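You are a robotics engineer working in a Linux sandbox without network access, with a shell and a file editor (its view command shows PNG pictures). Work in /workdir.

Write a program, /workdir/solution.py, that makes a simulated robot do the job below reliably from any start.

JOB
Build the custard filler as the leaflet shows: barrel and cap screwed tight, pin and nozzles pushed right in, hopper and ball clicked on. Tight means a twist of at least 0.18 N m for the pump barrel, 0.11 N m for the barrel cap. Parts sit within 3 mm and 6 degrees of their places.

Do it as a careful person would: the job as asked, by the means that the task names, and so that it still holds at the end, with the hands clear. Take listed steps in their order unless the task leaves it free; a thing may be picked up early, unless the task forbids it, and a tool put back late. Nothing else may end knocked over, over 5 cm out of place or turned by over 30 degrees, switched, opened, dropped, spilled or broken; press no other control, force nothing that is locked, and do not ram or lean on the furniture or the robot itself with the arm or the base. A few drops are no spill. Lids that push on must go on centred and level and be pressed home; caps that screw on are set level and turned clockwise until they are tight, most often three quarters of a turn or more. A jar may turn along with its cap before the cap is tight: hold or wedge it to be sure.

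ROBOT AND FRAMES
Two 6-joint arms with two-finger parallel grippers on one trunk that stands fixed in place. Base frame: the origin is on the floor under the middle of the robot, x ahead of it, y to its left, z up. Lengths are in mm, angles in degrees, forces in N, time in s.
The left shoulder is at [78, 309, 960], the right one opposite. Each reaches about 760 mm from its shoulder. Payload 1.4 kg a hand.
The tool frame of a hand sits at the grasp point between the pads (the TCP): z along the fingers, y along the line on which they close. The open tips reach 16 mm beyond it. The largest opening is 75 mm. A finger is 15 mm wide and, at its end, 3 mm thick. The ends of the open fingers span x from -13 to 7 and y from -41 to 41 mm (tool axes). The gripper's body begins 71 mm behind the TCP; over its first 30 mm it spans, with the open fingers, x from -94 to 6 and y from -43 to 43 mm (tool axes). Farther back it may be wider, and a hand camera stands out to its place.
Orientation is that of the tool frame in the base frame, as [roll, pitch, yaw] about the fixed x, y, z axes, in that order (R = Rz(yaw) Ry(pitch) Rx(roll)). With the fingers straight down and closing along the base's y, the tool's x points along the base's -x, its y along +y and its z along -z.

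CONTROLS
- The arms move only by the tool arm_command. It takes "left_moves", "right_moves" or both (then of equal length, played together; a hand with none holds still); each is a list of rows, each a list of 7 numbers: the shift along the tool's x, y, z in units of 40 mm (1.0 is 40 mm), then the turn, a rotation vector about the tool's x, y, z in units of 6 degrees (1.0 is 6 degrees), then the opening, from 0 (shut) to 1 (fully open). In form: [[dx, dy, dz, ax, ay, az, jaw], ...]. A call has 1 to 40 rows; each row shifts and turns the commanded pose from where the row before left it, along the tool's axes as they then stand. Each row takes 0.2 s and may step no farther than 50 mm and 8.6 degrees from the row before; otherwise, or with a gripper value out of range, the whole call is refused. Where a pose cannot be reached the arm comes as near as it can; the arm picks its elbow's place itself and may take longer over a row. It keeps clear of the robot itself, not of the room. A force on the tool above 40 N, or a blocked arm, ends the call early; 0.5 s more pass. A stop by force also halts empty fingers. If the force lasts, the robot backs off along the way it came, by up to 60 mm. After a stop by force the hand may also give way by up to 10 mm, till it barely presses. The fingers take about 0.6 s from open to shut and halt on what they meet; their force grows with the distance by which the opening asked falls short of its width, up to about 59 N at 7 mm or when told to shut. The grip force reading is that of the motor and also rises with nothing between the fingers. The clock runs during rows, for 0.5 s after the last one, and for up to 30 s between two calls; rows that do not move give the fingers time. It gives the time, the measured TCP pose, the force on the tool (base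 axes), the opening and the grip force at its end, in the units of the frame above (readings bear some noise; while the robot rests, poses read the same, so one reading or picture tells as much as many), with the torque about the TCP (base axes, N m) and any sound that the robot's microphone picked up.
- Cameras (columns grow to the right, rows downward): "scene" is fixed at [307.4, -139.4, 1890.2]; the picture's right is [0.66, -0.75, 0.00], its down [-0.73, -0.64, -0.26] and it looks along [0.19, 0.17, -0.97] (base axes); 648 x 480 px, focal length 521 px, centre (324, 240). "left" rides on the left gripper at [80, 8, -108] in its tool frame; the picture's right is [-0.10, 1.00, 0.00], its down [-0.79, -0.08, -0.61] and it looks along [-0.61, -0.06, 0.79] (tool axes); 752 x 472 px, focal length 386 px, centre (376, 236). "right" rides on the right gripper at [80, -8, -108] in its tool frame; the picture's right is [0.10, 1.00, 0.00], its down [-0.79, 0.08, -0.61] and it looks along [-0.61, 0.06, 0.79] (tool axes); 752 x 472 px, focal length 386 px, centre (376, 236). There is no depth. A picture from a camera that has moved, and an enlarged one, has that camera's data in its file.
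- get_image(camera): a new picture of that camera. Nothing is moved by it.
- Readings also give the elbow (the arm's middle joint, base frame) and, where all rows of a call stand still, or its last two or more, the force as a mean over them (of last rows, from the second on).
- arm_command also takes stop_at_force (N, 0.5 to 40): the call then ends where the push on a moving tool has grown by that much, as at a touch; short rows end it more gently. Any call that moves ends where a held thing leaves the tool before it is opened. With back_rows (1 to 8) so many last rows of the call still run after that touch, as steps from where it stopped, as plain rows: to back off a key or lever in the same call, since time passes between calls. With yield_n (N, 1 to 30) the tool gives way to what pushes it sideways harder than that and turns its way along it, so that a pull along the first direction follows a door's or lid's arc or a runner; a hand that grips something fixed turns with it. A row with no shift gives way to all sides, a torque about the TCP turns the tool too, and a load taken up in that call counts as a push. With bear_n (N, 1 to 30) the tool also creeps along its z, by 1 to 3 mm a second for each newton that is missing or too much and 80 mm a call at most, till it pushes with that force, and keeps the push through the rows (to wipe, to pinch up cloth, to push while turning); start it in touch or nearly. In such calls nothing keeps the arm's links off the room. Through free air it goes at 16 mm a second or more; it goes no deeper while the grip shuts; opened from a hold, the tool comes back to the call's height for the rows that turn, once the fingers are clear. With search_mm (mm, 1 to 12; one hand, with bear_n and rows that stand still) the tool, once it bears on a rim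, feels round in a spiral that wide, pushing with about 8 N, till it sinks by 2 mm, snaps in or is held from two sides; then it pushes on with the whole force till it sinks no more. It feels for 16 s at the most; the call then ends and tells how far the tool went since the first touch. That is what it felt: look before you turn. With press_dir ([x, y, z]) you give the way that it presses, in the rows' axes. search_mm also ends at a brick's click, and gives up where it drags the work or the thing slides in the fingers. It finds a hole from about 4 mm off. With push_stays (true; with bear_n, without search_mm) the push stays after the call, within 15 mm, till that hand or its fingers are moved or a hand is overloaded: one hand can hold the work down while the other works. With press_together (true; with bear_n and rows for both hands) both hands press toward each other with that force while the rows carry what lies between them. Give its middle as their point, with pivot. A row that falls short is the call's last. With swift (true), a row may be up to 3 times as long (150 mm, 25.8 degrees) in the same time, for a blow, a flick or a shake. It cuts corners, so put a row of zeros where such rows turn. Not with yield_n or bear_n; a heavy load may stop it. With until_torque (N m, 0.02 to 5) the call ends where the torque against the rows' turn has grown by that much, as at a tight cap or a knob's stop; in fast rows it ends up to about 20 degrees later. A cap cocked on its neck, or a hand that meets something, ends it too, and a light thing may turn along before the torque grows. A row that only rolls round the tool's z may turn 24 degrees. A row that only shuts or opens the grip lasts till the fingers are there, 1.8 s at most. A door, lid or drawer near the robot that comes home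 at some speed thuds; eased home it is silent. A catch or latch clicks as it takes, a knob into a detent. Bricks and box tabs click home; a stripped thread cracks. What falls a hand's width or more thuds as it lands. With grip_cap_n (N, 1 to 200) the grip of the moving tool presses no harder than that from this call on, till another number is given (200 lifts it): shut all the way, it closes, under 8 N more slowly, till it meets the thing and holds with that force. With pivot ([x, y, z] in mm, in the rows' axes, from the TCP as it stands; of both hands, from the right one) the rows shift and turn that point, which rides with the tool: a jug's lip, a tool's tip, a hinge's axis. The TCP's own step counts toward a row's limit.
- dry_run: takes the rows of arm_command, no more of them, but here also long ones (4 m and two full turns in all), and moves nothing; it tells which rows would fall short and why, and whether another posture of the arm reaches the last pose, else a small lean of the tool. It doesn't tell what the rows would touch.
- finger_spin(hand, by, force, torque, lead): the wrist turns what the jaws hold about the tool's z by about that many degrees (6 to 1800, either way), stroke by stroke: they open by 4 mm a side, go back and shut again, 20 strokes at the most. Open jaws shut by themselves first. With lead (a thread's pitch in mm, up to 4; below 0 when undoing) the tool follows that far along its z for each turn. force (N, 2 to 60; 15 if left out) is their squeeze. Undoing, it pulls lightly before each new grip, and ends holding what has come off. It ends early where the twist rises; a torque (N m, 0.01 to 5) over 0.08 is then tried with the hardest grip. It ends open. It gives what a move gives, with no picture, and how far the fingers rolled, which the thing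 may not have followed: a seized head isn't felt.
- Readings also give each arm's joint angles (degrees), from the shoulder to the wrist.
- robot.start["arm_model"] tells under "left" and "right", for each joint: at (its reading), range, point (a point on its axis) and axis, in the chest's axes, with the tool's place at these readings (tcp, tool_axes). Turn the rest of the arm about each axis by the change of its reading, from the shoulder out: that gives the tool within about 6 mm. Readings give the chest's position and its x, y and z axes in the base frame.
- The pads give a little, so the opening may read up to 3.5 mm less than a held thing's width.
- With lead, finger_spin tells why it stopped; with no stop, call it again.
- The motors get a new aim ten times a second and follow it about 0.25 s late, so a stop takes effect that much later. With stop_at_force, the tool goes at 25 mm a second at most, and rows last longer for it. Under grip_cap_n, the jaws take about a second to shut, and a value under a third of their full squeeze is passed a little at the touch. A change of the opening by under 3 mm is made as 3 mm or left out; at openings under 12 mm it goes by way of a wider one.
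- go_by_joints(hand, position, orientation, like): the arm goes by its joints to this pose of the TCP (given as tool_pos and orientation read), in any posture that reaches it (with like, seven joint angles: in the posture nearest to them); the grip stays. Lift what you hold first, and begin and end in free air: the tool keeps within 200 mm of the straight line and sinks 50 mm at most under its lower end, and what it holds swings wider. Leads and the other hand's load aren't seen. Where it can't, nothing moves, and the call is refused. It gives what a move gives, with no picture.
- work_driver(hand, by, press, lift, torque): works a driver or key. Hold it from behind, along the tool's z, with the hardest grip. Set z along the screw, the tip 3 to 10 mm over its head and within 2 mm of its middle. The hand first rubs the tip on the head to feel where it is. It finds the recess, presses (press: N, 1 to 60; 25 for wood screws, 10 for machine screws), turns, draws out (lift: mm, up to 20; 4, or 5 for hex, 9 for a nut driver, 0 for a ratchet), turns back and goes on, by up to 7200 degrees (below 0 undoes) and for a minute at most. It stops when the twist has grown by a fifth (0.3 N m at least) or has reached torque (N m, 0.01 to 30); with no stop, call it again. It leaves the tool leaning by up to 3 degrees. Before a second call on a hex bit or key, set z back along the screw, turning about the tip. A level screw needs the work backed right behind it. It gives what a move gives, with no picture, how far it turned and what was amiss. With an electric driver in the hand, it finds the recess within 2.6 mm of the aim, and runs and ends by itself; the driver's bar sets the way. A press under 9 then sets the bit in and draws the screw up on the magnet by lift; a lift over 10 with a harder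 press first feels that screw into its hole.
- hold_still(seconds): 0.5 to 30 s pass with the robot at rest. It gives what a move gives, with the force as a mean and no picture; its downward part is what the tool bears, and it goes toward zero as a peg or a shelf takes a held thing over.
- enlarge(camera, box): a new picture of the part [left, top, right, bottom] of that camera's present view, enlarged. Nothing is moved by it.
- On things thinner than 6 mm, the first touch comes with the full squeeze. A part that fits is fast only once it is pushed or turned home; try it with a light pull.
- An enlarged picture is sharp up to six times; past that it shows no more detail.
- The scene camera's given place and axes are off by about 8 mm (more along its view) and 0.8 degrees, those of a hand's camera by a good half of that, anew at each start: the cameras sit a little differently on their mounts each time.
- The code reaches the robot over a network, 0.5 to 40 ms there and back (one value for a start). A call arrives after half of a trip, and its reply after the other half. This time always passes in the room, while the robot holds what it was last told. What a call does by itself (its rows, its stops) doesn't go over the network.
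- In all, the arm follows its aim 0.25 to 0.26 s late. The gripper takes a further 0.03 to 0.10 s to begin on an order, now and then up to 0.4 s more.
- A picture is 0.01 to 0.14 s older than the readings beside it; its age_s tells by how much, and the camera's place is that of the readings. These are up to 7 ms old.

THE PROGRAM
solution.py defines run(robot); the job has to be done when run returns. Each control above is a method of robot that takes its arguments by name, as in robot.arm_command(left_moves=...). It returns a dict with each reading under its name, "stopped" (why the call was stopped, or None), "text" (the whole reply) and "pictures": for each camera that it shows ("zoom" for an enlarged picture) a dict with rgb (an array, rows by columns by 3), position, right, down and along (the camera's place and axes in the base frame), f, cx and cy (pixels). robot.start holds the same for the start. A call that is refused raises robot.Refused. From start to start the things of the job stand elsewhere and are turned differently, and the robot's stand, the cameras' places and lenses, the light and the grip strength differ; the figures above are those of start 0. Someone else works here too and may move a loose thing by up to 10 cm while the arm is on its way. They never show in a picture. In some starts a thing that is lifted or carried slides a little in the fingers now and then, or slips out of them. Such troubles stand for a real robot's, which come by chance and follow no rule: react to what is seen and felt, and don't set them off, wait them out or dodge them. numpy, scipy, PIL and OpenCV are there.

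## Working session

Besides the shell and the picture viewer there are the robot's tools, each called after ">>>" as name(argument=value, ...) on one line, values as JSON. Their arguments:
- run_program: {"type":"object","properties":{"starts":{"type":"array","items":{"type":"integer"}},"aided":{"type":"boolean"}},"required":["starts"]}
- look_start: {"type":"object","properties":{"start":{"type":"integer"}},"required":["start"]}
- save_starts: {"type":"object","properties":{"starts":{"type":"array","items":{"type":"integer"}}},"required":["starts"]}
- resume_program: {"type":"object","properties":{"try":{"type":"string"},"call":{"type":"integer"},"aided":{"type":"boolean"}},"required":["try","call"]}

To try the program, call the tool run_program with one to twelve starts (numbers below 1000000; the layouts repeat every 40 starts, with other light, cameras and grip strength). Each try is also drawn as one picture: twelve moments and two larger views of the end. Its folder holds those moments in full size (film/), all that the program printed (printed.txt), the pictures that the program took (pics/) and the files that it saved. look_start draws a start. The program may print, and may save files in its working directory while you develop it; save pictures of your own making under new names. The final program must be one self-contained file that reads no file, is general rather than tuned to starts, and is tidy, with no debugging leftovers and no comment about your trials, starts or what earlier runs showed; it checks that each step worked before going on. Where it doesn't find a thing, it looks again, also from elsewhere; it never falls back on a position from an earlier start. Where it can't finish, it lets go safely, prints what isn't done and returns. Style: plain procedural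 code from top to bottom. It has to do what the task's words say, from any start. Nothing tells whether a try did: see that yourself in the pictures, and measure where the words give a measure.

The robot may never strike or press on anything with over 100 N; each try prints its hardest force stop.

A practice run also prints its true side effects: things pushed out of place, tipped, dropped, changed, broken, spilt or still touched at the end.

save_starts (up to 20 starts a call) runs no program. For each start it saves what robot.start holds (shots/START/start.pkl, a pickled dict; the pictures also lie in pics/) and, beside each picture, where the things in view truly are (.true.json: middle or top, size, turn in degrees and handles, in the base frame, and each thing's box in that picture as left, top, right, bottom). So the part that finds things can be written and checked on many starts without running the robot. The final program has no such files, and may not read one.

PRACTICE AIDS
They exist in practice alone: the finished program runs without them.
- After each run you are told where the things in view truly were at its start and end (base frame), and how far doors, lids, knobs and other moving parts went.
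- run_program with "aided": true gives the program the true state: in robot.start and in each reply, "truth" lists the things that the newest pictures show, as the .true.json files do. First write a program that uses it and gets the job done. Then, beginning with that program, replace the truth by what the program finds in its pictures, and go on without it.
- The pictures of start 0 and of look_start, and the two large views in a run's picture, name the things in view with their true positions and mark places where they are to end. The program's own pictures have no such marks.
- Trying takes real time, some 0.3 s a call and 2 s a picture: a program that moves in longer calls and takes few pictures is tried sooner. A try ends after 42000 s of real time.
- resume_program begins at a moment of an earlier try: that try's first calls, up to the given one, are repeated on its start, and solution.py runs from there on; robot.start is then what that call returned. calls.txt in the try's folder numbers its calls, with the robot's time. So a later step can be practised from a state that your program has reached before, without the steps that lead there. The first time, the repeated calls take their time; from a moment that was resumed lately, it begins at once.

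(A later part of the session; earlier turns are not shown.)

```bash
cd /workdir/dev; cat src/h_job.py
```

```text
# ---------------------------------------------------------------- the job

def make_room():
    """Draws the body a little aside, by its post, where the robot's own stand is too close to its front."""
    if front_ease(world['body']) > 0.3:
        return
    middle, edges = world['board'] @ shift(-45 * Y), outline(BODY[:2], 500 * Z, 10)[0]
    goals = [shift(32 * turn(Z, heading)[:3, 0]) @ middle @ turn(Z, yaw) @ inverse(middle) @ world['board']
             for heading in (-40, 0, 40) for yaw in (-18, 0, 18)]
    goal = max(goals, key=lambda at: min(front_ease(at), distance(things(['body']), carried(at, edges)).min() / 25))
    hand = nearer_hand(goal[:3, 3])
    tools = np.array([grasp_at((0, 0, 182), heading, tilt, True) for heading in (0, 180) for tilt in (6, 18, 30)])
    tool = tools[ease(hand, np.array([world['body'], goal]) @ tools[:, None], 52, things(['body'])).argmax()]
    open_jaw(hand, 52)
    come_near(hand, 'handle', shift(40 * Z) @ tool)
    look(hand, 'handle')
    glide(hand, world['body'] @ tool, 40)
    shut_jaw(hand, 60)
    glide(hand, shift(20 * Z) @ tool_of(hand), 20)
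    glide(hand, shift(20 * Z) @ goal @ tool, 20)
    lag = untwist(inverse(goal) @ tool_of(hand) @ inverse(tool))
    glide(hand, shift(20 * Z) @ goal @ twist(-0.5 * lag * [1, 1, 0, 0, 0, 1]) @ tool, 20)
    relax(hand)
    world['body'] = goal @ twist(untwist(inverse(goal) @ tool_of(hand) @ inverse(tool)) * [1, 1, 0, 0, 0, 1])
    log('room', lag.round(1), pretty(inverse(goal) @ world['body'])); truth()  #dev
    open_jaw(hand, 52)
    glide(hand, shift(40 * Z) @ tool_of(hand))
    look(hand, 'handle', 6)
    log('room', pretty(inverse(goal) @ world['body'])); truth()  #dev


def ease_off():
    """Takes all strain off, and frees the hands that hold no part. Tells whether a hand has lost its part."""
    lost = False
    for hand in sorted(SIDE, key=lambda hand: not arms[hand]['held']):
        arm, name = arms[hand], arms[hand]['held']
        if arm['home']:
            continue
        relax(hand)
        set_aim(hand, resting(hand))
        if name in world['fitted']:
            let_go(hand, way_of(name))
        elif name and not holding(hand):
            lost, world['loose'][name] = True, held_pose(hand)
            let_go(hand)
        elif not name or not entered(hand, name):
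            glide(hand, shift(30 * Z) @ tool_of(hand))
    for hand in SIDE:
        if arms[OTHER[hand]]['stays']:
            travel(hand, HOME)
            arms[OTHER[hand]]['stays'] = []
    return lost


def find_body_again():
    """Seeks the body with the scene camera, in case it has been moved."""
    for hand in SIDE:
        travel(hand, HOME)
    at, quality = find_body()
    moved = at @ inverse(world['body_in_scene']) @ world['board']
    if quality > 0.42 and length(moved[:2, 3] - world['body'][:2, 3]) > 10:
        world['body'] = shift((moved[:3, 3] - world['board'][:3, 3]) * [1, 1, 0] + world['board'][:3, 3]) @ pose(moved[:3, :3], 0 * Z)
    world['body_lost'] = False


def recover(name, tries):
    """Gets ready for another try at a part. After two tries with one grasp, the part is set down to be taken anew."""
    lost = ease_off()
    hand = next((hand for hand in SIDE if arms[hand]['held']), None)
    stuck = hand and kind(name)['fit'] == 'push' and entered(hand, name)
    if hand and not stuck:
        pressed = name == 'lid' and name not in world['clicked'] and entered(hand, name)
        if entered(hand, name):
            glide(hand, shift((kind(name)['entry'] + 15 - short_of(hand, name)) * Z) @ tool_of(hand), 40)
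        if pressed or tries % 2 == 0:
            put_aside(hand)
        if pressed:  # a hopper that has gone down without its click has to be lifted before it can click
            world['loose']['hopper'] = world['body'] @ world['fitted'].pop('hopper')
            world['done'].remove('hopper')
    if world['body_lost'] and not stuck:
        find_body_again()
    if lost:
        if length(world['loose'][name][:2, 3] - carried(world['body'], SEATS[name])[:2]) < 25:
            world['fitted'][name] = inverse(world['body']) @ world['loose'].pop(name)
        else:
            find_again(name, carried(world['loose'][name], kind(name)['middle']))


def build():
    """Fits the parts in the leaflet's order, with a few more tries for each where something goes wrong."""
    tries, name, troubled = dict.fromkeys(SEATS, 0), None, False
    while len(world['done']) < len(SEATS):
        try:
            if troubled:
                recover(name, tries[name])
            name, troubled = next(name for name in SEATS if name not in world['done']), False
            if not world['fitted'] and not tries[name]:
                make_room()
            if name not in world['fitted']:
                put_in(name)
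            else:
                check_seat(nearer_hand(carried(world['body'], SEATS[name])), name, False)
            if kind(name)['tight']:
                save('set ' + name)  #dev
                screw(name)
            world['done'].append(name)
            truth(name); save(name)  #dev
        except (Trouble, ValueError, controls.Refused) as trouble:
            log('TROUBLE', trouble, __import__('traceback').format_exc() if isinstance(trouble, ValueError) else ''); save('trouble')  #dev
            tries[name], troubled = tries[name] + 1, True
            if tries[name] == 6:
                raise Trouble(trouble)


def stand_back():
    """Sets down what the hands hold and takes them home."""
    ease_off()
    for hand, arm in arms.items():
        if arm['held'] and entered(hand, arm['held']):
            let_go(hand, way_of(arm['held']))
        elif arm['held']:
            put_aside(hand)
    for hand, arm in arms.items():
        if not arm['home']:
            travel(hand, HOME)


def run(robot):
    global controls
    controls = robot
    world.clear()
    world['done'] = []
    try:
        try:
            get_ready()
            build()
        finally:
            stand_back()
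    except (Trouble, robot.Refused) as trouble:
        print('Stopped: %s.' % trouble)
    missing = [name for name in SEATS if name not in world['done']]
    print('Not done: %s.' % ', '.join(missing) if missing else 'The custard filler is built.')
```

```bash
cd /workdir/dev; sed -n 283,302p src/g_handling.py; cat src/d_arm.py
```

```text
            play(hand, resting(hand) + lead * np.eye(6)[1])
        else:
            glide(hand, offset @ tool_before(hand, name, part['entry'] - 8), 14)
        log('dip', aside, misfit(hand, name).round(1))  #dev
        if part['lean']:
            glide(hand, tool_before(hand, name, part['entry'] - 6, 8 * draw), 14)
            log('wipe', misfit(hand, name).round(1))  #dev
            arm['lean'] = np.eye(4)
            glide(hand, tool_before(hand, name, *straight), 20)
            log('straight', misfit(hand, name).round(1))  #dev
        if not entered(hand, name):
            rock(hand, name, 2.5)
        look(hand, name)
        if entered(hand, name):
            if part['mate'] == 'piston':  # the rod leans with the part that is now round it
                world['fitted']['piston'] = shift(SEATS['piston'])
            return
        glide(hand, shift((short_of(hand, name) - part['entry'] - 16) * way_of(name)) @ tool_of(hand), 40)
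    raise Trouble('the %s does not go into its seat' % name)

# ---------------------------------------------------------------- the robot and the room

SIDE, OTHER = {'left': 1, 'right': -1}, {'left': 'right', 'right': 'left'}
LOWEST, HIGHEST = np.array([[-148, -88, 29, -88, 2, -118], [173, 118, 175, 88, 178, 118]])
FOREARM, CROOK = np.hypot(245, 60), np.degrees(np.arctan2(60, 245))
STIFFNESS = np.radians([80, 80, 80, 10, 10, 10])  # N m for each degree that a joint is short of its aim
FRICTION_LAG = np.array([0.27, 0.8, 0.8, 0.6, 0.4, 0.45])
STRAIN = 172  # an aim much farther than this from the tool counts as a blocked arm
BACKLASH = np.array([0.17, 0, 0, 0, 0.12, 0])
HOME = np.array([-20, -8, 100, 80, 90, 0.0])
STAND = [box(-90, 190, -420, 420, 825, 895), lathe([(0, 895), (30, 895), (30, 1900), (0, 1900)], shift([-20, 0, 0]))]

KNUCKLE = [(7.9, 0, -13), (7.9, 6.4, -13), (-29.5, 0, -12), (-29.5, 3, -13)]
HEEL = [(8.7, 0, -56), (8.7, 24, -56), (-39, 0, -27), (-39, 24, -56)]
FINGER = [KNUCKLE + [(7.2, 0, 15.5), (7.2, 2.2, 14.2), (-4.7, 0, 16.5), (-4, 2.2, 15.5)],
          KNUCKLE + HEEL + [(8.7, 18, -42.6)], HEEL + [(-94, 0, -43), (-94, 0, -56), (-94, 24, -56)]]
FINGERS = {side: [hull(np.array(piece) * [1, side, 1]) for piece in FINGER] for side in (1, -1)}
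PALM = box(-95, 9, -62, 62, -101, -55)
FINGER_POINTS = np.unique(np.vstack([outline(FINGERS[1][:1], Z, 8)[0], outline(FINGERS[1][1:], Z, 22)[0],
                                     *FINGER]).round(), axis=0)
HAND_BALLS = np.array([(x, y, -83, 14) for x in range(-82, 0, 19) for y in (-31, -10, 10, 31)]
                      + [(-44, 0, -120, 44), (-44, 0, -166, 44), (85, 0, -114, 26), (55, 0, -128, 16), (25, 0, -138, 16)])
FINGER_EDGES = [[(7.22, 2.11, 14.13), (7.88, 6.34, -12.82), (8.67, 17.89, -42.58)],
                [(-4.7, -0.11, 16.44), (-16.85, -0.15, 2.89), (-28.4, 0.45, -11.04), (-38.96, 0.57, -26.72)],
                [(7.22, 2.11, 14.13), (6.76, 0, 15.3), (-4.7, -0.11, 16.44)]]

# What the program knows. world: the poses of the body and the board, of the loose parts, and (in the body's frame)
# of the fitted ones. arms: each arm's aim, readings and calibration, and what it holds.
controls = None
world = {}
arms = {}


def links(hand, joints):
    """The frames that the six joints carry, and last the tool's; the joints' axes are in joint_axes."""
    joints = np.asarray(joints, float) - [0, 0, 90, 0, 90, 0]
    origins = [(60, 300 * SIDE[hand], 960), (20, 0, 0), (0, 0, 264), (245, 0, 60), (74, 0, 0), (0, 0, 0)]
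    frames = [np.eye(4)]
    for k, (origin, axis) in enumerate(zip(origins, joint_axes(hand))):
        frames.append(frames[-1] @ shift(origin) @ turn(axis, joints[..., k]))
    return frames[1:] + [frames[-1] @ shift([166.3, 0, -44]) @ turn(Y, 90)]


def joint_axes(hand):
    return [-SIDE[hand] * Z, Y, Y, Y, SIDE[hand] * Z, -SIDE[hand] * X]


def joints_for(hand, tool):
    """The joint angles for a pose of the tool. Out of reach, the elbow comes out a little past its limit."""
    side = SIDE[hand]
    x, y, z, position = np.moveaxis(tool[..., :3, :], -1, 0)
    wrist = position - 166.3 * z - 44 * x - [60, 300 * side, 960]
    heading = np.arctan2(wrist[..., 1], wrist[..., 0])
    ahead = np.stack([np.cos(heading), np.sin(heading), 0 * heading], -1)
    pitch = np.arctan2((z * ahead).sum(-1), z[..., 2]) % (2 * np.pi)
    yaw = np.arcsin(np.cross(ahead, z)[..., 2].clip(-1, 1))
    out, up = length(wrist[..., :2]) - 20 - 74 * np.sin(pitch), wrist[..., 2] - 74 * np.cos(pitch)
    elbow = np.arccos(((out ** 2 + up ** 2 - 264 ** 2 - FOREARM ** 2) / (2 * 264 * FOREARM)).clip(-1, 0.977))
    shoulder = np.arctan2(out, up) - np.arctan2(FOREARM * np.sin(elbow), 264 + FOREARM * np.cos(elbow))
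    top = np.sin(pitch)[..., None] * Z - np.cos(pitch)[..., None] * ahead
    roll = np.arctan2((top * y).sum(-1), -(top * x).sum(-1))
    angles = [-side * heading, shoulder, elbow, pitch - shoulder - elbow, side * yaw, -side * roll]
    return np.degrees(np.stack(angles, -1)) + [0, 0, CROOK, -CROOK, 90, 0]


def room_in_joints(joints):
    """How far the joints are from their limits."""
    return np.minimum(joints - LOWEST, HIGHEST - joints).min(-1)


def tool_of(hand):
    return links(hand, arms[hand]['joints'] + arms[hand]['offsets'])[-1]


def hand_shape(gap):
    return [PALM] + [solid for side in (1, -1) for solid in placed(FINGERS[side], shift([0, side * gap / 2, 0]))]


def arm_balls(frames):
    """The middles and radii of balls that cover the forearm, the wrist and the hand without its fingers."""
    balls = [(2, (245 * k / 6, 0, 60 * k / 6, 42)) for k in range(7)] + [(3, (35, 0, 50, 40)), (3, (74, 0, 62, 40))]
    balls += [(6, ball) for ball in HAND_BALLS]
    middles = np.stack([frames[k][..., :3, :] @ [*ball[:3], 1] for k, ball in balls], -2)
    return middles, np.array([ball[3] for _, ball in balls])


def arm_shape(hand):
    """The shape of a forearm and its hand as they stand."""
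    frames = links(hand, arms[hand]['joints'] + arms[hand]['offsets'])
    balls = [placed([sphere(radius, radius)], shift(middle - radius * Z))[0] for middle, radius in zip(*arm_balls(frames))]
    return balls + placed(hand_shape(arms[hand]['gap']), frames[6])


def things(without=()):
    """The shape of the body and of all parts that stand about or are fitted."""
    poses = {**world['loose'], **{name: world['body'] @ seat for name, seat in world['fitted'].items()}}
    shape = [] if 'body' in without else placed(BODY, world['body'])
    return shape + [solid for name, at in poses.items() if name not in without
                    for solid in placed(kind(name)['shape'], at)]


def clearance(hand, joints, gap, shape, load=np.zeros((0, 3)), touch=False):
    """For each posture: how far the arm, and a load (points in the tool's frame), keep from a shape and the room.

    Fingertips that are to touch something only count when they go into it.
    """
    frames = links(hand, joints)
    fingers = FINGER_POINTS + [0, gap / 2, 0]
    local, (middles, radii) = np.vstack([fingers, fingers * [1, -1, 1], load]), arm_balls(frames)
    points = np.hstack([middles, local @ frames[6][:, :3, :3].transpose(0, 2, 1) + frames[6][:, None, :3, 3]])
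    other_arm = arms[OTHER[hand]]['stays'] or [box(-100, 300, *np.sort(-SIDE[hand] * np.array([220, 460])), 915, 1350)]
    on_board = carried(inverse(world['board']), points)
    leaflet = np.maximum(180 + 0.3 * on_board[..., 2] - on_board[..., 1], on_board[..., 2] - 300)
    gaps = np.minimum.reduce([distance(shape + world['unseen'] + STAND, points, 80), on_board[..., 2], leaflet,
                              distance(other_arm, points, 100) - 20])
    tips = np.r_[0 * radii, local[:, 2] >= 0] * touch
    return (gaps + tips * (18 + 3 * gaps) - np.r_[radii, np.zeros(len(local))]).min(1)


# ---------------------------------------------------------------- moving
# The joints are springs with friction. Each move therefore aims a little past its goal, by the lag that the joint
# last showed in that direction, and a push is made by aiming as far past the contact as the force takes.

def note(reply):
    """Takes in the readings of a reply."""
    world['snaps'] += 'snap' in str(reply.get('heard'))
    for hand, arm in arms.items():
        rotation = Rotation.from_euler('xyz', reply[hand + '_orientation'], degrees=True).as_matrix()
        angles = np.delete(reply[hand + '_joint angles'], 2)
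        # The pose reading is finer than the angle readings, except where the elbow is almost straight.
        errors = untwist(inverse(links(hand, angles + np.eye(7, 6))[-1]) @ pose(rotation, reply[hand + '_tool_pos']))
        errors *= [0.4, 0.4, 0.4, 1, 1, 1]
        slopes = errors[6] - errors[:6]
        arm['read'] = angles + np.linalg.solve(slopes @ slopes.T + np.eye(6), slopes @ errors[6])
        arm['joints'] = np.clip(arm.get('joints', arm['read']), arm['read'] - BACKLASH, arm['read'] + BACKLASH)
        arm['gap'] = reply[hand + '_finger_gap']
        arm['force'] = np.array(reply.get(hand + '_mean force') or reply[hand + '_force'])
        arm['torque'] = np.array(reply[hand + '_ft_torque'])
    return reply


def set_aim(hand, joints):
    """Goes to a posture close by with the absolute command, after which the arm's aim is known exactly."""
    tool = links(hand, joints)[-1]
    angles = Rotation.from_matrix(tool[:3, :3]).as_euler('xyz', degrees=True)
    note(controls.go_by_joints(hand=hand, position=tool[:3, 3].tolist(), orientation=angles.tolist()))
    arms[hand].update(aim=np.array(joints), aim_known=True, rested=False)


def on_aim(hand):
    """In free air: whether the arm follows its aim as it should."""
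    return arms[hand]['aim_known'] and np.abs(arms[hand]['aim'] - arms[hand]['read']).max() < 3.5


def play(hand, aims, **options):
    """Runs through the aims (joint angles), a row for each. Gives the last reply."""
    arm, path = arms[hand], [arms[hand]['aim']]
    arm['rested'] = False
    for aim in np.clip(aims, LOWEST - 5 * np.eye(6)[2], HIGHEST):
        step = untwist(inverse(links(hand, path[-1])[-1]) @ links(hand, aim)[-1])
        path.extend(np.linspace(path[-1], aim, int(max(length(step[:3]) / 44, length(step[3:]) / 7.8)) + 2)[1:])
    tools = links(hand, path)[-1]
    rows = np.c_[untwist(inverse(tools[:-1]) @ tools[1:]) / [40, 40, 40, 6, 6, 6], [arm['jaw'] / 75] * (len(path) - 1)]
    for first in range(0, len(rows), 40):
        reply = note(controls.arm_command(**{hand + '_moves': rows[first:first + 40].tolist()}, **options))
        if reply['stopped']:
            for either in arms.values():  # a stop drops the aims of both arms
                either.update(aim=either['read'], aim_known=False)
            return reply
        arm['aim_known'] &= 'out of reach' not in reply['text']
    arm['aim'] = path[-1]
    return reply


def resting(hand):
    """The aim that leaves each joint where it is, in the middle of what its friction holds."""
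    return arms[hand]['read'] + (arms[hand]['lag'][0] - arms[hand]['lag'][1]) / 2


def relax(hand):
    """Takes any push off."""
    arm = arms[hand]
    play(hand, np.linspace(arm['aim'], resting(hand), 8 if np.abs(arm['aim'] - arm['read']).max() > 5 else 2)[1:])


def open_jaw(hand, opening):
    if arms[hand]['held']:
        relax(hand)
    arms[hand].update(jaw=min(opening, 75), held=None)
    play(hand, [arms[hand]['aim']])


def shut_jaw(hand, force):
    play(hand, [resting(hand)])
    arms[hand]['jaw'] = 0
    play(hand, [arms[hand]['aim']], grip_cap_n=force)


def follow(hand, path, **options):
    """Moves along true postures, leading each joint by its lag."""
    arm = arms[hand]
    path = np.vstack([arm['joints'], path - arm['offsets']])
    steps, moving = np.diff(path, axis=0), np.abs(path - path[0]).max(0) > 0.12
    ways = np.where(np.abs(steps) > 0.01, np.sign(steps), np.sign(path[-1] - path[0]))
    aims = path[1:] + ways * (np.where(ways > 0, *arm['lag']) + BACKLASH)
    reply = play(hand, np.where(moving, [*aims, aims[-1]], resting(hand)), **options)
    return reply, ways[-1] * (np.abs(path[-1] - path[0]) > 0.6)


def glide(hand, goal, speed=60, learn=False, **options):
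    """Moves the tool in a straight line. In free air it can learn the joints' lag on the way."""
    arm, start = arms[hand], tool_of(hand)
    step = untwist(inverse(start) @ goal)
    count = int(max(length(step[:3]), 4 * length(step[3:])) / (0.2 * speed)) + 1
    tools = np.array([start @ twist(step * k / count) for k in range(1, count + 1)])
    reply, ways = follow(hand, joints_for(hand, tools), **options)
    log('    glide', (joints_for(hand, goal) - joints_for(hand, start)).round(1), 'err', (joints_for(hand, goal) - arm['joints'] - arm['offsets']).round(2), 'aim-read', (arm['aim'] - arm['read']).round(2), 'L' * learn)  #dev
    if learn and on_aim(hand):
        lag = np.clip((arm['aim'] - arm['read']) * ways, -1, 2.5)
        arm['lag'] += 0.5 * np.array([ways > 0, ways < 0]) * (lag - arm['lag'])
    return reply


def settle(hand, goal, way=-Z):
    """Comes to rest at a pose after a short run-up in every joint, ready to go on along way."""
    if not on_aim(hand):
        log('RESYNC', (arms[hand]['aim'] - arms[hand]['read']).round(1))  #dev
        set_aim(hand, arms[hand]['read'])
    joints = joints_for(hand, goal)
    run_up = joints - joints_for(hand, shift(-12 * way) @ goal)
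    run_up = np.where(run_up < -0.02, -1, 1) * np.maximum(np.abs(run_up), [0.45, 0.8, 0.8, 0.8, 0.8, 0.8])
    follow(hand, np.linspace(arms[hand]['joints'] + arms[hand]['offsets'], joints - run_up, 3)[1:])
    glide(hand, goal, 35, learn=True)


def descend(hand, goal):
    """Comes down to a pose. On the last bit the joints already bear on their friction, and follow one to one."""
    arm = arms[hand]
    glide(hand, shift(5 * Z) @ goal, 40)
    play(hand, [arm['aim'] + joints_for(hand, goal) - arm['joints'] - arm['offsets']] * 2)


def levers(hand, point):
    """How far a point of the hand moves for a degree of each joint, and about which axes it turns."""
    frames = links(hand, arms[hand]['joints'] + arms[hand]['offsets'])
    axes = np.array([frame[:3, :3] @ axis for frame, axis in zip(frames, joint_axes(hand))])
    return np.radians(np.cross(axes, point - np.array(frames[:6])[:, :3, 3])), axes


def trim(hand, point, target):
    """Sets the wrist so that the shoulder alone will bring a point of the tool down onto a target.

    Joints at rest stay stuck, which makes this finer than a move of the whole arm.
    """
    arm, extra = arms[hand], np.zeros(6)
    for count in range(7):
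        here = carried(tool_of(hand), point)
        moves, needed = levers(hand, here)[0], np.zeros(6)
        needed[[1, 3, 4]] = np.linalg.solve(moves[[1, 3, 4]].T, target - here)
        misses = length(moves[:, :2]) * np.abs(needed) * [0, 0, 0, 1, 1, 0]
        log('    trim', (needed * length(moves[:, :2]))[3:5].round(2), (here - target)[2].round(1))  #dev
        if misses.max() < 0.5 + 0.1 * count:
            return
        if count == 0:
            ways = np.where(needed < 0, -1, 1)
            lags = np.where(ways > 0, *arm['lag']) + BACKLASH
        extra += 0.5 * needed * (count > 0) * (misses > 0.45)
        goal = arm['joints'] + needed + extra
        aims = [goal - ways * (lags + 0.8)] * 2 + [goal + ways * lags] * 2
        play(hand, np.where(misses > 0.45, aims, resting(hand)))


def push(hand, tool, point, forces, **options):
    """Aims at a pose of the tool, and past it by what it takes to push at a point with each force in turn."""
    arm, joints = arms[hand], joints_for(hand, tool)
    ways = np.clip(20 * (joints_for(hand, shift(forces[0] / length(forces[0])) @ tool) - joints), -1, 1)
    bends = np.asarray(forces) @ np.degrees(levers(hand, point)[0]).T / 1000 / STIFFNESS
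    return play(hand, joints - arm['offsets'] + ways * np.where(ways > 0, *arm['lag']) + bends, **options)


def backward(tool):
    """The level direction from the fingers toward the camera's side."""
    direction = (tool[:3, 0] - tool[:3, 2]) * [1, 1, 0]
    return direction / length(direction)


def load_of(hand):
    arm = arms[hand]
    return carried(arm['grip'], kind(arm['held'])['skin']) if arm['held'] else np.zeros((0, 3))


def route(hand, goal):
    """Postures that lead to a goal posture clear of everything, going up and over where need be.

    A load is kept over the board as far as that can be done.
    """
    arm, shape, load = arms[hand], things(), load_of(hand)
    nodes = [arm['joints'] + arm['offsets'], goal]
    ends = links(hand, nodes)[-1]
    end_room = clearance(hand, nodes, arm['gap'], shape, load)
    cruise = world['board'][2, 3] + 125 + length(load).max(initial=20).clip(None, 70)  # over the tallest loose part
    for tool, posture in zip(ends, list(nodes)):
        inward = ([60, 300 * SIDE[hand], 0] - tool[:3, 3]) * [1, 1, 0]
        for up in (0, 40, 90, 150, 220):
            for aside in (0 * Z, 0.12 * inward, 0.3 * inward, -0.3 * inward, 60 * backward(tool),
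                          (45 + up / 2) * SIDE[hand] * Y)[up == 0:]:
                nodes.append(np.clip(joints_for(hand, shift(up * Z + aside) @ tool), LOWEST + 3, HIGHEST - 3))
        nodes.append(np.r_[posture[0], HOME[1:]])
    tools, gaps = links(hand, nodes)[-1], {}
    overboard = np.maximum(0, -110 - carried(inverse(world['board']), tools[:, :3, 3])[:, 1]) * bool(arm['held'])

    def span(a, b):
        return length(tools[a, :3, 3] - tools[b, :3, 3]) + 2 * np.abs(nodes[a] - nodes[b]).max()

    def free(a, b, widening, climb):
        """Whether the way climbs enough from both ends, and is clear by a margin that widens with the distance from them."""
        joints = np.linspace(nodes[a], nodes[b], int(span(a, b) / 18) + 2)
        points = links(hand, joints)[-1][:, :3, 3]
        offsets = points[:, None] - ends[:, :3, 3]
        if any(points[:, 2] < np.minimum(cruise, (ends[:, 2, 3] - 15 + climb * length(offsets[..., :2])).min(1))):
            return False
        if (a, b) not in gaps:
            gaps[a, b] = clearance(hand, joints, arm['gap'], shape, load)
        return all(gaps[a, b] >= np.minimum(26, (end_room - 2 + widening * length(offsets)).min(1)))

    for demands in ((0.15, 0.6), (0.06, 0.6), (0.06, 0.25), (0, 0.25)):
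        queue, reached = [(0, 0, [0])], set()
        while queue:
            _, so_far, way = heapq.heappop(queue)
            if way[-1] in reached or (way[1:] and not free(*sorted(way[-2:]), *demands)):
                continue
            if way[-1] == 1:
                return [nodes[k] for k in way]
            reached.add(way[-1])
            for k in set(range(len(nodes))) - reached:
                cost = so_far + span(way[-1], k) + 30 + 8 * overboard[k] * (k != 1)
                heapq.heappush(queue, (cost + 1.5 * span(k, 1), cost, way + [k]))
    raise Trouble('there is no free way for the %s arm' % hand)


def travel(hand, goal):
    """Goes to a pose of the tool, or to a posture, by a free way. The other arm goes home first, unless it has to stay."""
    arm, other = arms[hand], arms[OTHER[hand]]
    if not other['home'] and not other['stays']:
        travel(OTHER[hand], HOME)
    if not on_aim(hand):
        log('RESYNC', (arm['aim'] - arm['read']).round(1))  #dev
        set_aim(hand, arm['read'])
    posture = goal if goal is HOME else joints_for(hand, goal)
    if room_in_joints(posture) < -2:
        raise Trouble('the %s arm cannot reach where it has to go' % hand)
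    stops, path = route(hand, posture), []
    for a, b in zip(stops, stops[1:]):
        step = untwist(inverse(links(hand, a)[-1]) @ links(hand, b)[-1])
        count = int(max(length(step[:3]) / 30, length(step[3:]) / 5.5, np.abs(b - a).max() / 7)) + 2
        share = np.arange(1, count + 1) / count
        path.extend(a + np.outer(share - np.sin(2 * np.pi * share) / 10, b - a))
    arm['home'] = False
    reply, _ = follow(hand, np.array(path))
    if reply['stopped']:
        raise Trouble('the %s arm %s' % (hand, reply['stopped']))
    arm['home'] = goal is HOME
```

```bash
cd /workdir/dev; cat src/f_planning.py; cat src/c_vision.py
```

```text
# ---------------------------------------------------------------- choosing grasps

FINGERTIP, FINGER_CORNER = np.array([1, 0, 15.0]), np.array([7, 0, 15.5])

# The leaflet's order, and each part's seat in the body's frame.
SEATS = {'ring 1': (INLET, 0, 61.5), 'ring 2': (PUMP, 0, 61.5), 'cone 1': (INLET, 0, 70), 'cone 2': (PUMP, 0, 70),
         'barrel': (PUMP, 0, 69.5), 'spring': (PUMP, 0, 82), 'piston': (PUMP, 0, 112), 'cap': (PUMP, 0, 135),
         'collar': (PUMP, 0, 153), 'handle': (0, 0, 194), 'pin': (0, -15.7, 194), 'ball': (118.2, 0, 202),
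         'tray': (60, -92, 12), 'nozzle 1': (35, -56, 43.6), 'nozzle 2': (85, -56, 43.6),
         'hopper': (INLET, 0, 69.5), 'lid': (INLET, 0, 171)}

# pinches: where the lowest corner of the fingers may take the part. headings: which way they may point in its frame.
# steepest: how far they may tilt. width: across the pinch. squeeze: the grip's force.
# entry: how far from its seat the part comes to the mouth. lean: how it leans there. step: how far aside it tries
# if it sticks there. bite: how far past the mouth it counts as inside. play: how far off its line it may then seem.
# drop: how far from its seat it is let go. mate: the part that it goes into or onto.
# fit: whether it is loose, pushed in or pressed till it snaps. tight: the twist that it is screwed to.
HANDLING = {
    'ring': dict(pinches=[(x, 0, 6.5) for x in (-21, 21)], width=6, squeeze=12, entry=20.5, lean=8, bite=1.8, drop=15),
    'cone': dict(pinches=[(0, 0, 14)], width=12, squeeze=20, entry=12, drop=1),
    'barrel': dict(pinches=[(0, 0, 50)], width=44, squeeze=20, entry=12.5, drop=6, tight=0.18),
    'spring': dict(pinches=[(0, 0, 17)], width=32, squeeze=10, entry=63, bite=8, play=8, step=2.8, drop=49,
                   mate='barrel'),
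    'piston': dict(pinches=[(0, 0, 52)], width=12, squeeze=25, entry=33, play=5, step=2, drop=2, mate='barrel'),
    'cap': dict(pinches=[(0, 0, 3)], width=55.5, squeeze=25, entry=36, play=13, drop=6, mate='piston', tight=0.11),
    'collar': dict(pinches=[(0, 0, 3)], width=26, squeeze=25, entry=32, play=13, drop=3, mate='piston'),
    'handle': dict(pinches=[(118.3, 0, 9.5)], headings=(70, 90, 110, 250, 270, 290), width=8, squeeze=60, entry=20,
                   lean=10, play=12, drop=0),
    'pin': dict(pinches=[(0, 2.2, -4.5)], steepest=34, width=17.5, squeeze=60, entry=42, drop=14, fit='push'),
    'ball': dict(pinches=[(0, 0, 4)], width=32, squeeze=60, entry=16, bite=2.5, play=6, drop=0.5, mate='handle',
                 fit='snap'),
    'tray': dict(pinches=[(x, 0, 7) for x in (-48.7, 48.7)], headings=(90, 270), width=2.4, squeeze=30, entry=5,
                 lean=7, play=5, drop=1),
    'nozzle': dict(pinches=[(0, -9, -7)], width=19.8, squeeze=60, entry=23, lean=8, bite=1.8, drop=0, fit='push'),
    'hopper': dict(pinches=[(x, 0, 86) for x in (-50.7, 50.7)], steepest=66, width=3.4, squeeze=40, entry=12.5, drop=1.5),
    # The hopper only clicks on under a push along its middle, which it gets through the lid's knob.
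    'lid': dict(pinches=[(0, 0, 15)], width=23, squeeze=30, entry=8, play=5, drop=1, mate='hopper', fit='snap'),
}


# The handle has play in its fork, the ball moves it, and the tray has play in its frame: how well they are centred.
TOLERANCES = dict(handle=(1.6, 3, 2), ball=(9, 1.2, 2.5), tray=(1.4, 1.4, 2))

# For parts that lie awkwardly: where the middle of the pads may take them, and how far they may lean when set upright.
RESCUES = dict(hopper=([(x, 0, 99) for x in (-50.7, 50.7)], 10), handle=([(118.3, 0, 16)], 30), collar=([(0, 0, 7)], 45),
               cone=([(0, 0, 18)], 30), pin=([(0, -7, 0)], 0), nozzle=([(0, -8, 0)], 0), piston=([(0, 0, 50)], 30),
               spring=([(0, 0, 18)], 33), barrel=([(0, 0, 52)], 20))


def grasp_at(pinch, heading, tilt, upright):
    """The tool's pose for a pinch. The more the fingers are tilted, the deeper they take an upright part."""
    tool = pointing(heading, tilt) @ shift(-FINGERTIP - upright * np.clip((tilt - 10) / 5, 0, 6) * X)
    return shift(pinch - Z * carried(tool, FINGER[0])[:, 2].min()) @ tool


for key, part in KIT.items():
    part.update(headings=(90,), steepest=54, lean=0, bite=4, play=3.5, step=1.2, mate=None, fit='loose', tight=0)
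    part.update(HANDLING[key], way=Y if part['axis'] is Y else -Z)
    ways = list(itertools.product(part['pinches'], part['headings'], range(-2, part['steepest'] + 1, 4)))
    part['grasps'] = np.array([grasp_at(*way, part['axis'] is not Y) for way in ways])
    part['slant'] = np.array([abs(tilt - 20) / 150 for _, _, tilt in ways])
    # Steep fingers lie along the hopper's round rim as a chord. They only serve to fetch it from far off.
    part['steep'] = np.array([max(0, tilt - 34) * (key == 'hopper') for _, _, tilt in ways])
    part['grasps'] = shift(np.outer(part['steep'], [0, 0.6, 0.25])) @ part['grasps']
    if part['axis'] is Y:
        part['turns'] = turn(Y, np.arange(-60, 61, 5))
    else:
        part['turns'] = turn(Z, np.arange(0, 360, 6 if part['axis'] is Z else 180 if key == 'tray' else 360))
    if key in ('spring', 'collar', 'barrel'):  # both ends are alike
        flip = shift((part['edges'][:, 2].min() + part['edges'][:, 2].max()) * Z) @ turn(X, 180)
        part['turns'] = np.vstack([part['turns'], part['turns'] @ flip])
    if key in RESCUES:
        pads, most = RESCUES[key]
        tilts = range(-40, 41, 10) if key == 'hopper' else range(-130, 131, 10)
        ways = list(itertools.product(pads, (90,) if part['axis'] is Z else (90, 270), tilts))
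        part['rescues'] = np.array([shift(pad) @ pointing(*way) @ shift([-1, 0, -11]) for pad, *way in ways])
        leans = turn(part['rescues'][:, :3, 1] * np.array([[np.clip(tilt - np.clip(tilt, -10, 30), -most, most)]
                                                           for _, _, tilt in ways]))
        part['leans'] = np.array([inverse(part['foot']) @ grounded(part, lean) for lean in leans])


def ease(hand, tools, gap, shape):
    """How well the arm can pass through each row of tool poses: above 0 if it can, and about 1 if with ease."""
    joints = joints_for(hand, tools)
    room = np.minimum((room_in_joints(joints) - 2) / 18, (joints[..., 2] - 22) / 45).min(-1)  # a bent elbow is steadier
    free, possible = np.full(room.shape, -1.0), (room > 0) & (tools[..., 0, 2, 2] < -0.25)
    if possible.any():
        gaps = clearance(hand, joints[possible].reshape(-1, 6), gap, shape, touch=True)
        free[possible] = (gaps.reshape(possible.sum(), -1).min(1) - 2) / 12
    return np.minimum(room, free).clip(None, 1) + 0.03 * (room + free).clip(None, 5) * (np.minimum(room, free) > 0)


def pushing_hand():
    """The hand on the pump's side. It pushes the pin and the nozzles in, and leaves the free plate to the other."""
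    return max(SIDE, key=lambda hand: SIDE[hand] * world['body'][1, 0])


def reach(name, at, seated=False, grasps=None):
    """For each hand and grasp: the ease of holding a part at a pose, and that pose with the part turned for it."""
    part = kind(name)
    steps = np.outer([part['drop'], part['entry'] + 10], -at[:3, :3] @ part['way']) if seated else np.outer([0, 45], Z)
    poses, shape = at @ part['turns'], things([name])
    tools = shift(steps) @ (poses @ (part['grasps'] if grasps is None else grasps)[:, None])[:, :, None]
    eases = np.array([ease(hand, tools, min(75, part['width'] + (8 if seated else 18)), shape) for hand in SIDE])
    if seated:
        eases[:, part['steep'] > 0] = -1
        eases[[part['fit'] == 'push' and hand != pushing_hand() for hand in SIDE]] = -1
    level = 1 - np.abs(tools[:, :, 0, 2, 1]) * (0.4 if seated else 0.8)
    eases = np.where(eases > 0, eases * level, -1)
    return eases.max(-1), poses[eases.argmax(-1)]


def best_grasp(name, source, target):
    """Of two reaches: the least ease, the hand, the tool's pose in the part's frame, and the part's two poses."""
    least = np.minimum(source[0], target[0])
    worth = np.where(least > 0, least + 0.2 * (source[0] + target[0]) - kind(name)['slant'] - kind(name)['steep'] / 15, -9)
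    k = np.unravel_index(worth.argmax(), worth.shape)
    return least[k], list(SIDE)[k[0]], kind(name)['grasps'][k[1]], source[1][k], target[1][k]


def free_places(name, lies=(), yaws=(-20, 0, 20)):
    """Poses on the board where a part could be set down, upright or lying in one of the given ways."""
    part, taken = kind(name), placed(things([name]) + world['cradles'], inverse(world['board']))

    def room(poses):
        skins = np.array([carried(at, part['skin']) for at in poses])
        return np.minimum(distance(taken, skins) - 15, -distance([BOARD], skins * [1, 1, 0] - 50 * Z)).min(1)

    spots = np.mgrid[-440:460:20, -160:130:20, 0:1].reshape(3, -1).T
    spots = spots[peaks(spots, room(shift(spots) @ part['foot']), 60, 20)]
    poses = np.array([shift(spot) @ turn(Z, yaw) @ lie for spot in spots for lie in (part['foot'], *lies)
                      for yaw in ((0,) if part['axis'] is Z and lie[2, 2] > 0.9 else yaws)]).reshape(-1, 4, 4)
    return world['board'] @ poses[room(poses) > -5] if len(poses) else poses


def plan_rescue(name, target):
    """For a part that lies awkwardly: chooses the first of up to three moves after which a grasp takes it to its seat."""
    part = kind(name)
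    source = reach(name, world['loose'][name], grasps=part['rescues'])
    for places in (free_places(name), free_places(name, [lie for lie in part['lies'] if lie[2, 2] < 0.9], range(0, 360, 30))):
        upright = places[:, 2, 2] > 0.9
        leans = np.where(upright[:, None, None, None], part['leans'], np.eye(4))
        takes = np.array([reach(name, place, grasps=part['rescues'])[0] for place in places])
        leaves = [reach(name, place, grasps=lean @ part['rescues']) for place, lean in zip(places, leans)]
        eases = np.array([leave[0] for leave in leaves]) * (1 - 0.5 * length(leans[:, None, :, :2, 2]))
        onward = np.array([best_grasp(name, reach(name, place), target)[0] if good else -1
                           for place, good in zip(places, upright)])
        for _ in range(3):
            worth = np.minimum(np.minimum(source[0], eases), onward[:, None, None]) + 0.02 * (source[0] + eases)
            place, *k = np.unravel_index(worth.argmax(), worth.shape)
            if worth.max() > 0.12:
                log('  rescue', name, _, worth.max().round(2), k, pretty(inverse(world['board']) @ places[place]))  #dev
                return (list(SIDE)[k[0]], part['rescues'][k[1]], source[1][k[0], k[1]], inverse(leans[place, k[1]]),
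                        leaves[place][1][k[0], k[1]])
            onward = np.minimum(np.minimum(takes[:, None], eases).max((2, 3)), onward).max(1)
    return None


def plan(name, goal):
    """Chooses how to take a part to its seat or, where no one grasp does that well, to a free place on the way.

    Gives the hand, the grasp, the part's pose for it, a change of the part's frame that makes it fit where it is to go,
    and the free place or None.
    """
    source, target = reach(name, world['loose'][name]), reach(name, goal, True)
    least, *choice, end = best_grasp(name, source, target)
    best = 3 * least, *choice, inverse(end) @ goal, None
    for place in free_places(name) if least < 0.25 and source[0].max() > 0 else ():
        between = reach(name, place)
        first, *choice, end = best_grasp(name, source, between)
        second = best_grasp(name, between, target)[0]
        worth = min(first, second) + 0.2 * second - length(place[:3, 3] - world['loose'][name][:3, 3]) / 2000
        best = max(best, (worth if min(first, second) > 0 else -1, *choice, np.eye(4), end), key=lambda result: result[0])
    log('  grasp', name, best[1], 'tilt', round(np.degrees(np.arccos(-best[2][2, 2]))), round(best[0], 2), best[-1] is None) if best[0] > 0 else 0  #dev
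    choice = best[1:] if best[0] > 0 else 'rescues' in kind(name) and plan_rescue(name, target)
    if not choice:
        raise Trouble('the %s is out of reach' % name)
    return choice


def front_ease(body):
    """With the body at a pose: the ease of fitting the hardest of the parts that go in from the front."""
    kept, names, eases = dict(world), list(SEATS), []
    for name in (name for name in names if kind(name)['way'] is Y):
        world.update(body=body, loose={}, fitted={before: shift(SEATS[before]) for before in names[:names.index(name)]})
        eases.append(reach(name, body @ shift(SEATS[name]), True)[0].max())
    world.update(kept)
    return min(eases)


def plan_strokes(name):
    """Chooses the hand and the grasp that can turn a fitted part farthest. Gives the tool's poses in the part's frame."""
    post = placed([box(-24, 21, -25, 25, 61, 215)], world['body'])  # with a margin, since the body turns if it is brushed
    part, shape, best = kind(name), things([name]) + post, (0, None, [])
    holds = turn(Z, np.arange(354, -1, -6)) @ part['grasps'][:, None]
    for hand in SIDE:
        tools = (world['body'] @ shift(SEATS[name]) @ holds)[:, :, None]
        for row, eases in zip(holds, ease(hand, tools, part['width'] + 10, shape)):
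            first = eases.argmin()
            for good, run in itertools.groupby(np.roll(np.arange(len(row)), -first), lambda k: eases[k] > 0.3):
                run = list(run)
                best = max(best, (good * eases[run].clip(0, 0.7).sum(), hand, row[run]), key=lambda result: result[0])
    if len(best[2]) < 4:
        raise Trouble('there is no room to turn the %s' % name)
    return best[1:]


def plan_touch(hand, spots, costs):
    """Chooses one of some spots in the body's frame, and the tool's pose there in which the shut fingers touch it."""
    ways = list(itertools.product(range(len(spots)), range(-60, 241, 20), (0, 15, 30, 42)))
    tools = np.array([shift(spots[k]) @ pointing(*way) @ shift(-FINGER_CORNER) for k, *way in ways])
    eases, overhead = (ease(hand, shift(np.outer(heights, Z)) @ world['body'] @ tools[:, None], 0, things())
                       for heights in ([0, 30], [70, 110]))
    if eases.max() <= 0:
        raise Trouble('there is no room for the %s hand on the body' % hand)
    worths = eases + 0.3 * overhead.clip(-1, 1) - [costs[k] + tilt / 300 for k, _, tilt in ways]
    return tools[np.argmax(np.where(eases > 0, worths, -9))]


VERBOSE = True; log = print  #dev
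# ---------------------------------------------------------------- fitting shapes to pictures
# A picture carries its camera's pose in the base frame, and the shape of the hand that hides some of it.

def project(picture, points):
    local = carried(inverse(picture['pose']), points)
    scale = picture['f'] / np.maximum(local[..., 2:], 1e-3)
    return local[..., :2] * scale + [picture['cx'] - 0.5, picture['cy'] - 0.5]


def in_view(picture, points, blockers):
    pixels, eye = project(picture, points), picture['pose'][:3, 3]
    seen = ((pixels > 3) & (pixels < np.array(picture['rgb'].shape[1::-1]) - 4)).all(1)
    seen[seen] = ~hidden(picture['hand'], points[seen], eye, -1.2)
    seen[seen] = ~hidden(blockers, points[seen], eye, 0.25)
    return seen


def visible_edges(picture, shape, blockers, spacing):
    """Points on the shape's edges that the picture should show, their pixels and the edges' normals there."""
    eye = picture['pose'][:3, 3]
    away = length(carried(shape[0]['frame'], shape[0]['middle']) - eye)
    points, directions = outline(shape, eye, spacing * max(away, 80) / picture['f'])
    seen = in_view(picture, points, shape + blockers)
    pixels = project(picture, points[seen])
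    along = project(picture, points[seen] + 0.1 * directions[seen]) - pixels
    return points[seen], pixels, along[:, ::-1] * [-1, 1] / (length(along)[:, None] + 1e-9)


def gradients(picture):
    if 'gradients' not in picture:
        smooth = cv2.GaussianBlur(np.sqrt(picture['rgb'].astype('f4') + 20) * 24, (0, 0), 0.9)
        picture['gradients'] = [cv2.Sobel(smooth, cv2.CV_32F, k, 1 - k, scale=1 / 8) for k in (1, 0)]
        picture['grain'] = max(1.0, 2.5 * float(np.median(length(picture['gradients'][0][::4, ::4]))))
    return picture['gradients']


def edge_maps(picture, blur):
    """How much each pixel looks like an edge, for eight directions of its normal. Kept in bytes, as hundredths."""
    if 'maps' not in picture:
        gx, gy = gradients(picture)
        xx, xy, yy = (cv2.GaussianBlur(np.einsum('ijk,ijk->ij', a, b), (0, 0), 0.7)
                      for a, b in ((gx, gx), (gx, gy), (gy, gy)))
        across = [np.sqrt(np.maximum(0, cos * cos * xx + 2 * cos * sin * xy + sin * sin * yy))
                  for angle in np.arange(8) * np.pi / 8 for cos, sin in [np.float32([np.cos(angle), np.sin(angle)])]]
        picture['maps'] = {0: [np.int8(100 * np.maximum(0, across[k] - 1.5 * across[k - 4]) / (across[k] + 2 * picture['grain']))
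                               for k in range(8)]}
    maps = picture['maps']
    if blur not in maps:
        peaked = [cv2.GaussianBlur(m, (0, 0), blur) - cv2.blur(m, (int(8 * blur + 9) | 1,) * 2) for m in np.float32(maps[0])]
        maps[blur] = np.int8(np.rint(blur * np.array(peaked)).clip(-127, 127))
    return maps[blur]


def edge_score(picture, pixels, normals, blur):
    """How well edge points lie on the picture's edges; the points run along the last axis but one."""
    maps = edge_maps(picture, blur)
    way = np.rint(np.arctan2(normals[..., 1], normals[..., 0]) * 8 / np.pi).astype(int) % 8
    at = np.rint(pixels.clip(0, np.array(maps.shape[:0:-1]) - 1)).astype(int)
    return maps[way, at[..., 1], at[..., 0]].sum(-1) / 100


def match(picture, pixels, normals, sigma):
    """For each edge point: how far along its normal the picture's edge lies, and how sure that is (0 to 1)."""
    gx, gy = gradients(picture)
    steps = np.arange(-int(3 * sigma + 2.5), int(3 * sigma + 2.5) + 1)
    nx, ny, along, across = normals[:, :1], normals[:, 1:], 0, 0
    for side in (-1.5, 0, 1.5):
        x, y = np.float32(pixels[:, :1] + steps * nx + side * ny), np.float32(pixels[:, 1:] + steps * ny - side * nx)
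        a, b = cv2.remap(gx, x, y, cv2.INTER_CUBIC), cv2.remap(gy, x, y, cv2.INTER_CUBIC)
        across = across + (a * nx[..., None] + b * ny[..., None]) / 3
        along = along + (a * ny[..., None] - b * nx[..., None]) / 3
    before, here, after = (length(across)[:, k:len(steps) - 2 + k] for k in range(3))
    peak = (here > before) & (here >= after)
    offset = steps[1:-1] + np.where(peak, 0.5 * (before - after) / np.minimum(before - 2 * here + after, -1e-6), 0)
    strength = np.maximum(0, here - 1.5 * length(along)[:, 1:-1]) ** 2 / (here ** 2 + (1.5 * picture['grain']) ** 2)
    weight = peak * strength * np.sqrt(here / (here.max(1)[:, None] + 1e-6)) * np.exp(-0.5 * (offset / sigma) ** 2)
    total = weight.sum(1)
    return (weight * offset).sum(1) / (total + 1e-9), total / (total + 0.15)


def fit(pictures, shape, guess, frame, spread, blockers=()):
    """Moves a shape from a guessed pose until its edges lie on those of the pictures.

    spread tells how far off the guess may be: shifts along the axes of frame, then turns about them.
    Gives the pose and the share of its edges that were found.
    """
    spread = np.array(spread, float)

    def moved(x):
        return frame @ twist(x * spread) @ inverse(frame)

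    def linearise(x, spacing):
        views, now = [], moved(x)
        nudges = [moved(x + 0.01 * unit) @ inverse(now) for unit in np.eye(6)]
        for picture in pictures:
            points, pixels, normals = visible_edges(picture, placed(shape, now @ guess), list(blockers), spacing)
            if len(points):
                slopes = np.stack([project(picture, carried(nudge, points)) - pixels for nudge in nudges], 2) / 0.01
                views.append((picture, pixels, normals, slopes))
        return views

    rng, x = np.random.default_rng(0), np.zeros(6)
    views = linearise(x, 5)
    total = sum(len(view[1]) for view in views)
    if total < 10:
        return guess, 0.0
    metric = sum(np.einsum('iak,ial->kl', view[3], view[3]) for view in views) / total
    size = np.sqrt(np.trace(metric))
    views = [(picture, *(array[keep] for array in arrays)) for picture, *arrays in views
             for keep in [rng.random(len(arrays[0])) < 300 / total]]

    def best(trials, blur, count):
        score = sum(edge_score(picture, pixels + (trials @ slopes.reshape(-1, 6).T).reshape(len(trials), -1, 2),
                               normals, blur) for picture, pixels, normals, slopes in views)
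        return trials[np.argsort(0.0015 * (trials ** 2).sum(1) - score / min(total, 300))[:count]]

    trials = rng.normal(size=(int(np.clip(120 * size, 500, 4000)), 6)) * 1.3 * (spread > 0)
    for blur in [b for b in (6, 3, 3, 1.5, 1.5, 1.5) if b <= max(1.5, size / 2.5)]:
        trials = best(trials, blur, 25)
        scatter = np.linalg.cholesky(np.linalg.inv(metric * 6 / blur ** 2 + 3 * np.eye(6)))
        trials = np.vstack([trials, np.repeat(trials, 20, 0) + rng.normal(size=(500, 6)) @ scatter.T * (spread > 0)])
    x, quality = best(trials, 1.5, 1)[0], 0.0
    for sigma in (2.5, 1.5, 1.0, 1.0):
        stiffness, pull, weights = np.eye(6), -x, []
        for picture, pixels, normals, slopes in linearise(x, 5):
            offset, weight = match(picture, pixels, normals, sigma)
            rows = np.einsum('ia,iak->ik', normals, slopes)
            stiffness = stiffness + 0.4 * rows.T @ (rows * weight[:, None])
            pull = pull + 0.4 * rows.T @ (weight * offset)
            weights.extend(weight)
        x, quality = x + np.linalg.solve(stiffness, pull), sum(weights) / (len(weights) + 5)
    return twist(untwist(moved(x) @ guess)), quality


def peaks(places, scores, apart, count):
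    """The indices of the best places that lie some way apart."""
    found, scores = [], scores.copy()
    while len(found) < count and scores.max(initial=0) > 0:
        found.append(scores.argmax())
        scores[length(places - places[found[-1]]) < apart] = 0
    return found


def colours(picture, points):
    """The logarithms of red / green, blue / green and brightness where the picture shows the points."""
    if 'colours' not in picture:
        red, green, blue = np.log(cv2.GaussianBlur(picture['rgb'].astype('f4'), (0, 0), 1.2) + 12).transpose(2, 0, 1)
        picture['colours'] = np.dstack([red - green, blue - green, green])
    at = np.rint(project(picture, points).clip(0, np.array(picture['rgb'].shape[1::-1]) - 1)).astype(int)
    return picture['colours'][at[..., 1], at[..., 0]]
```

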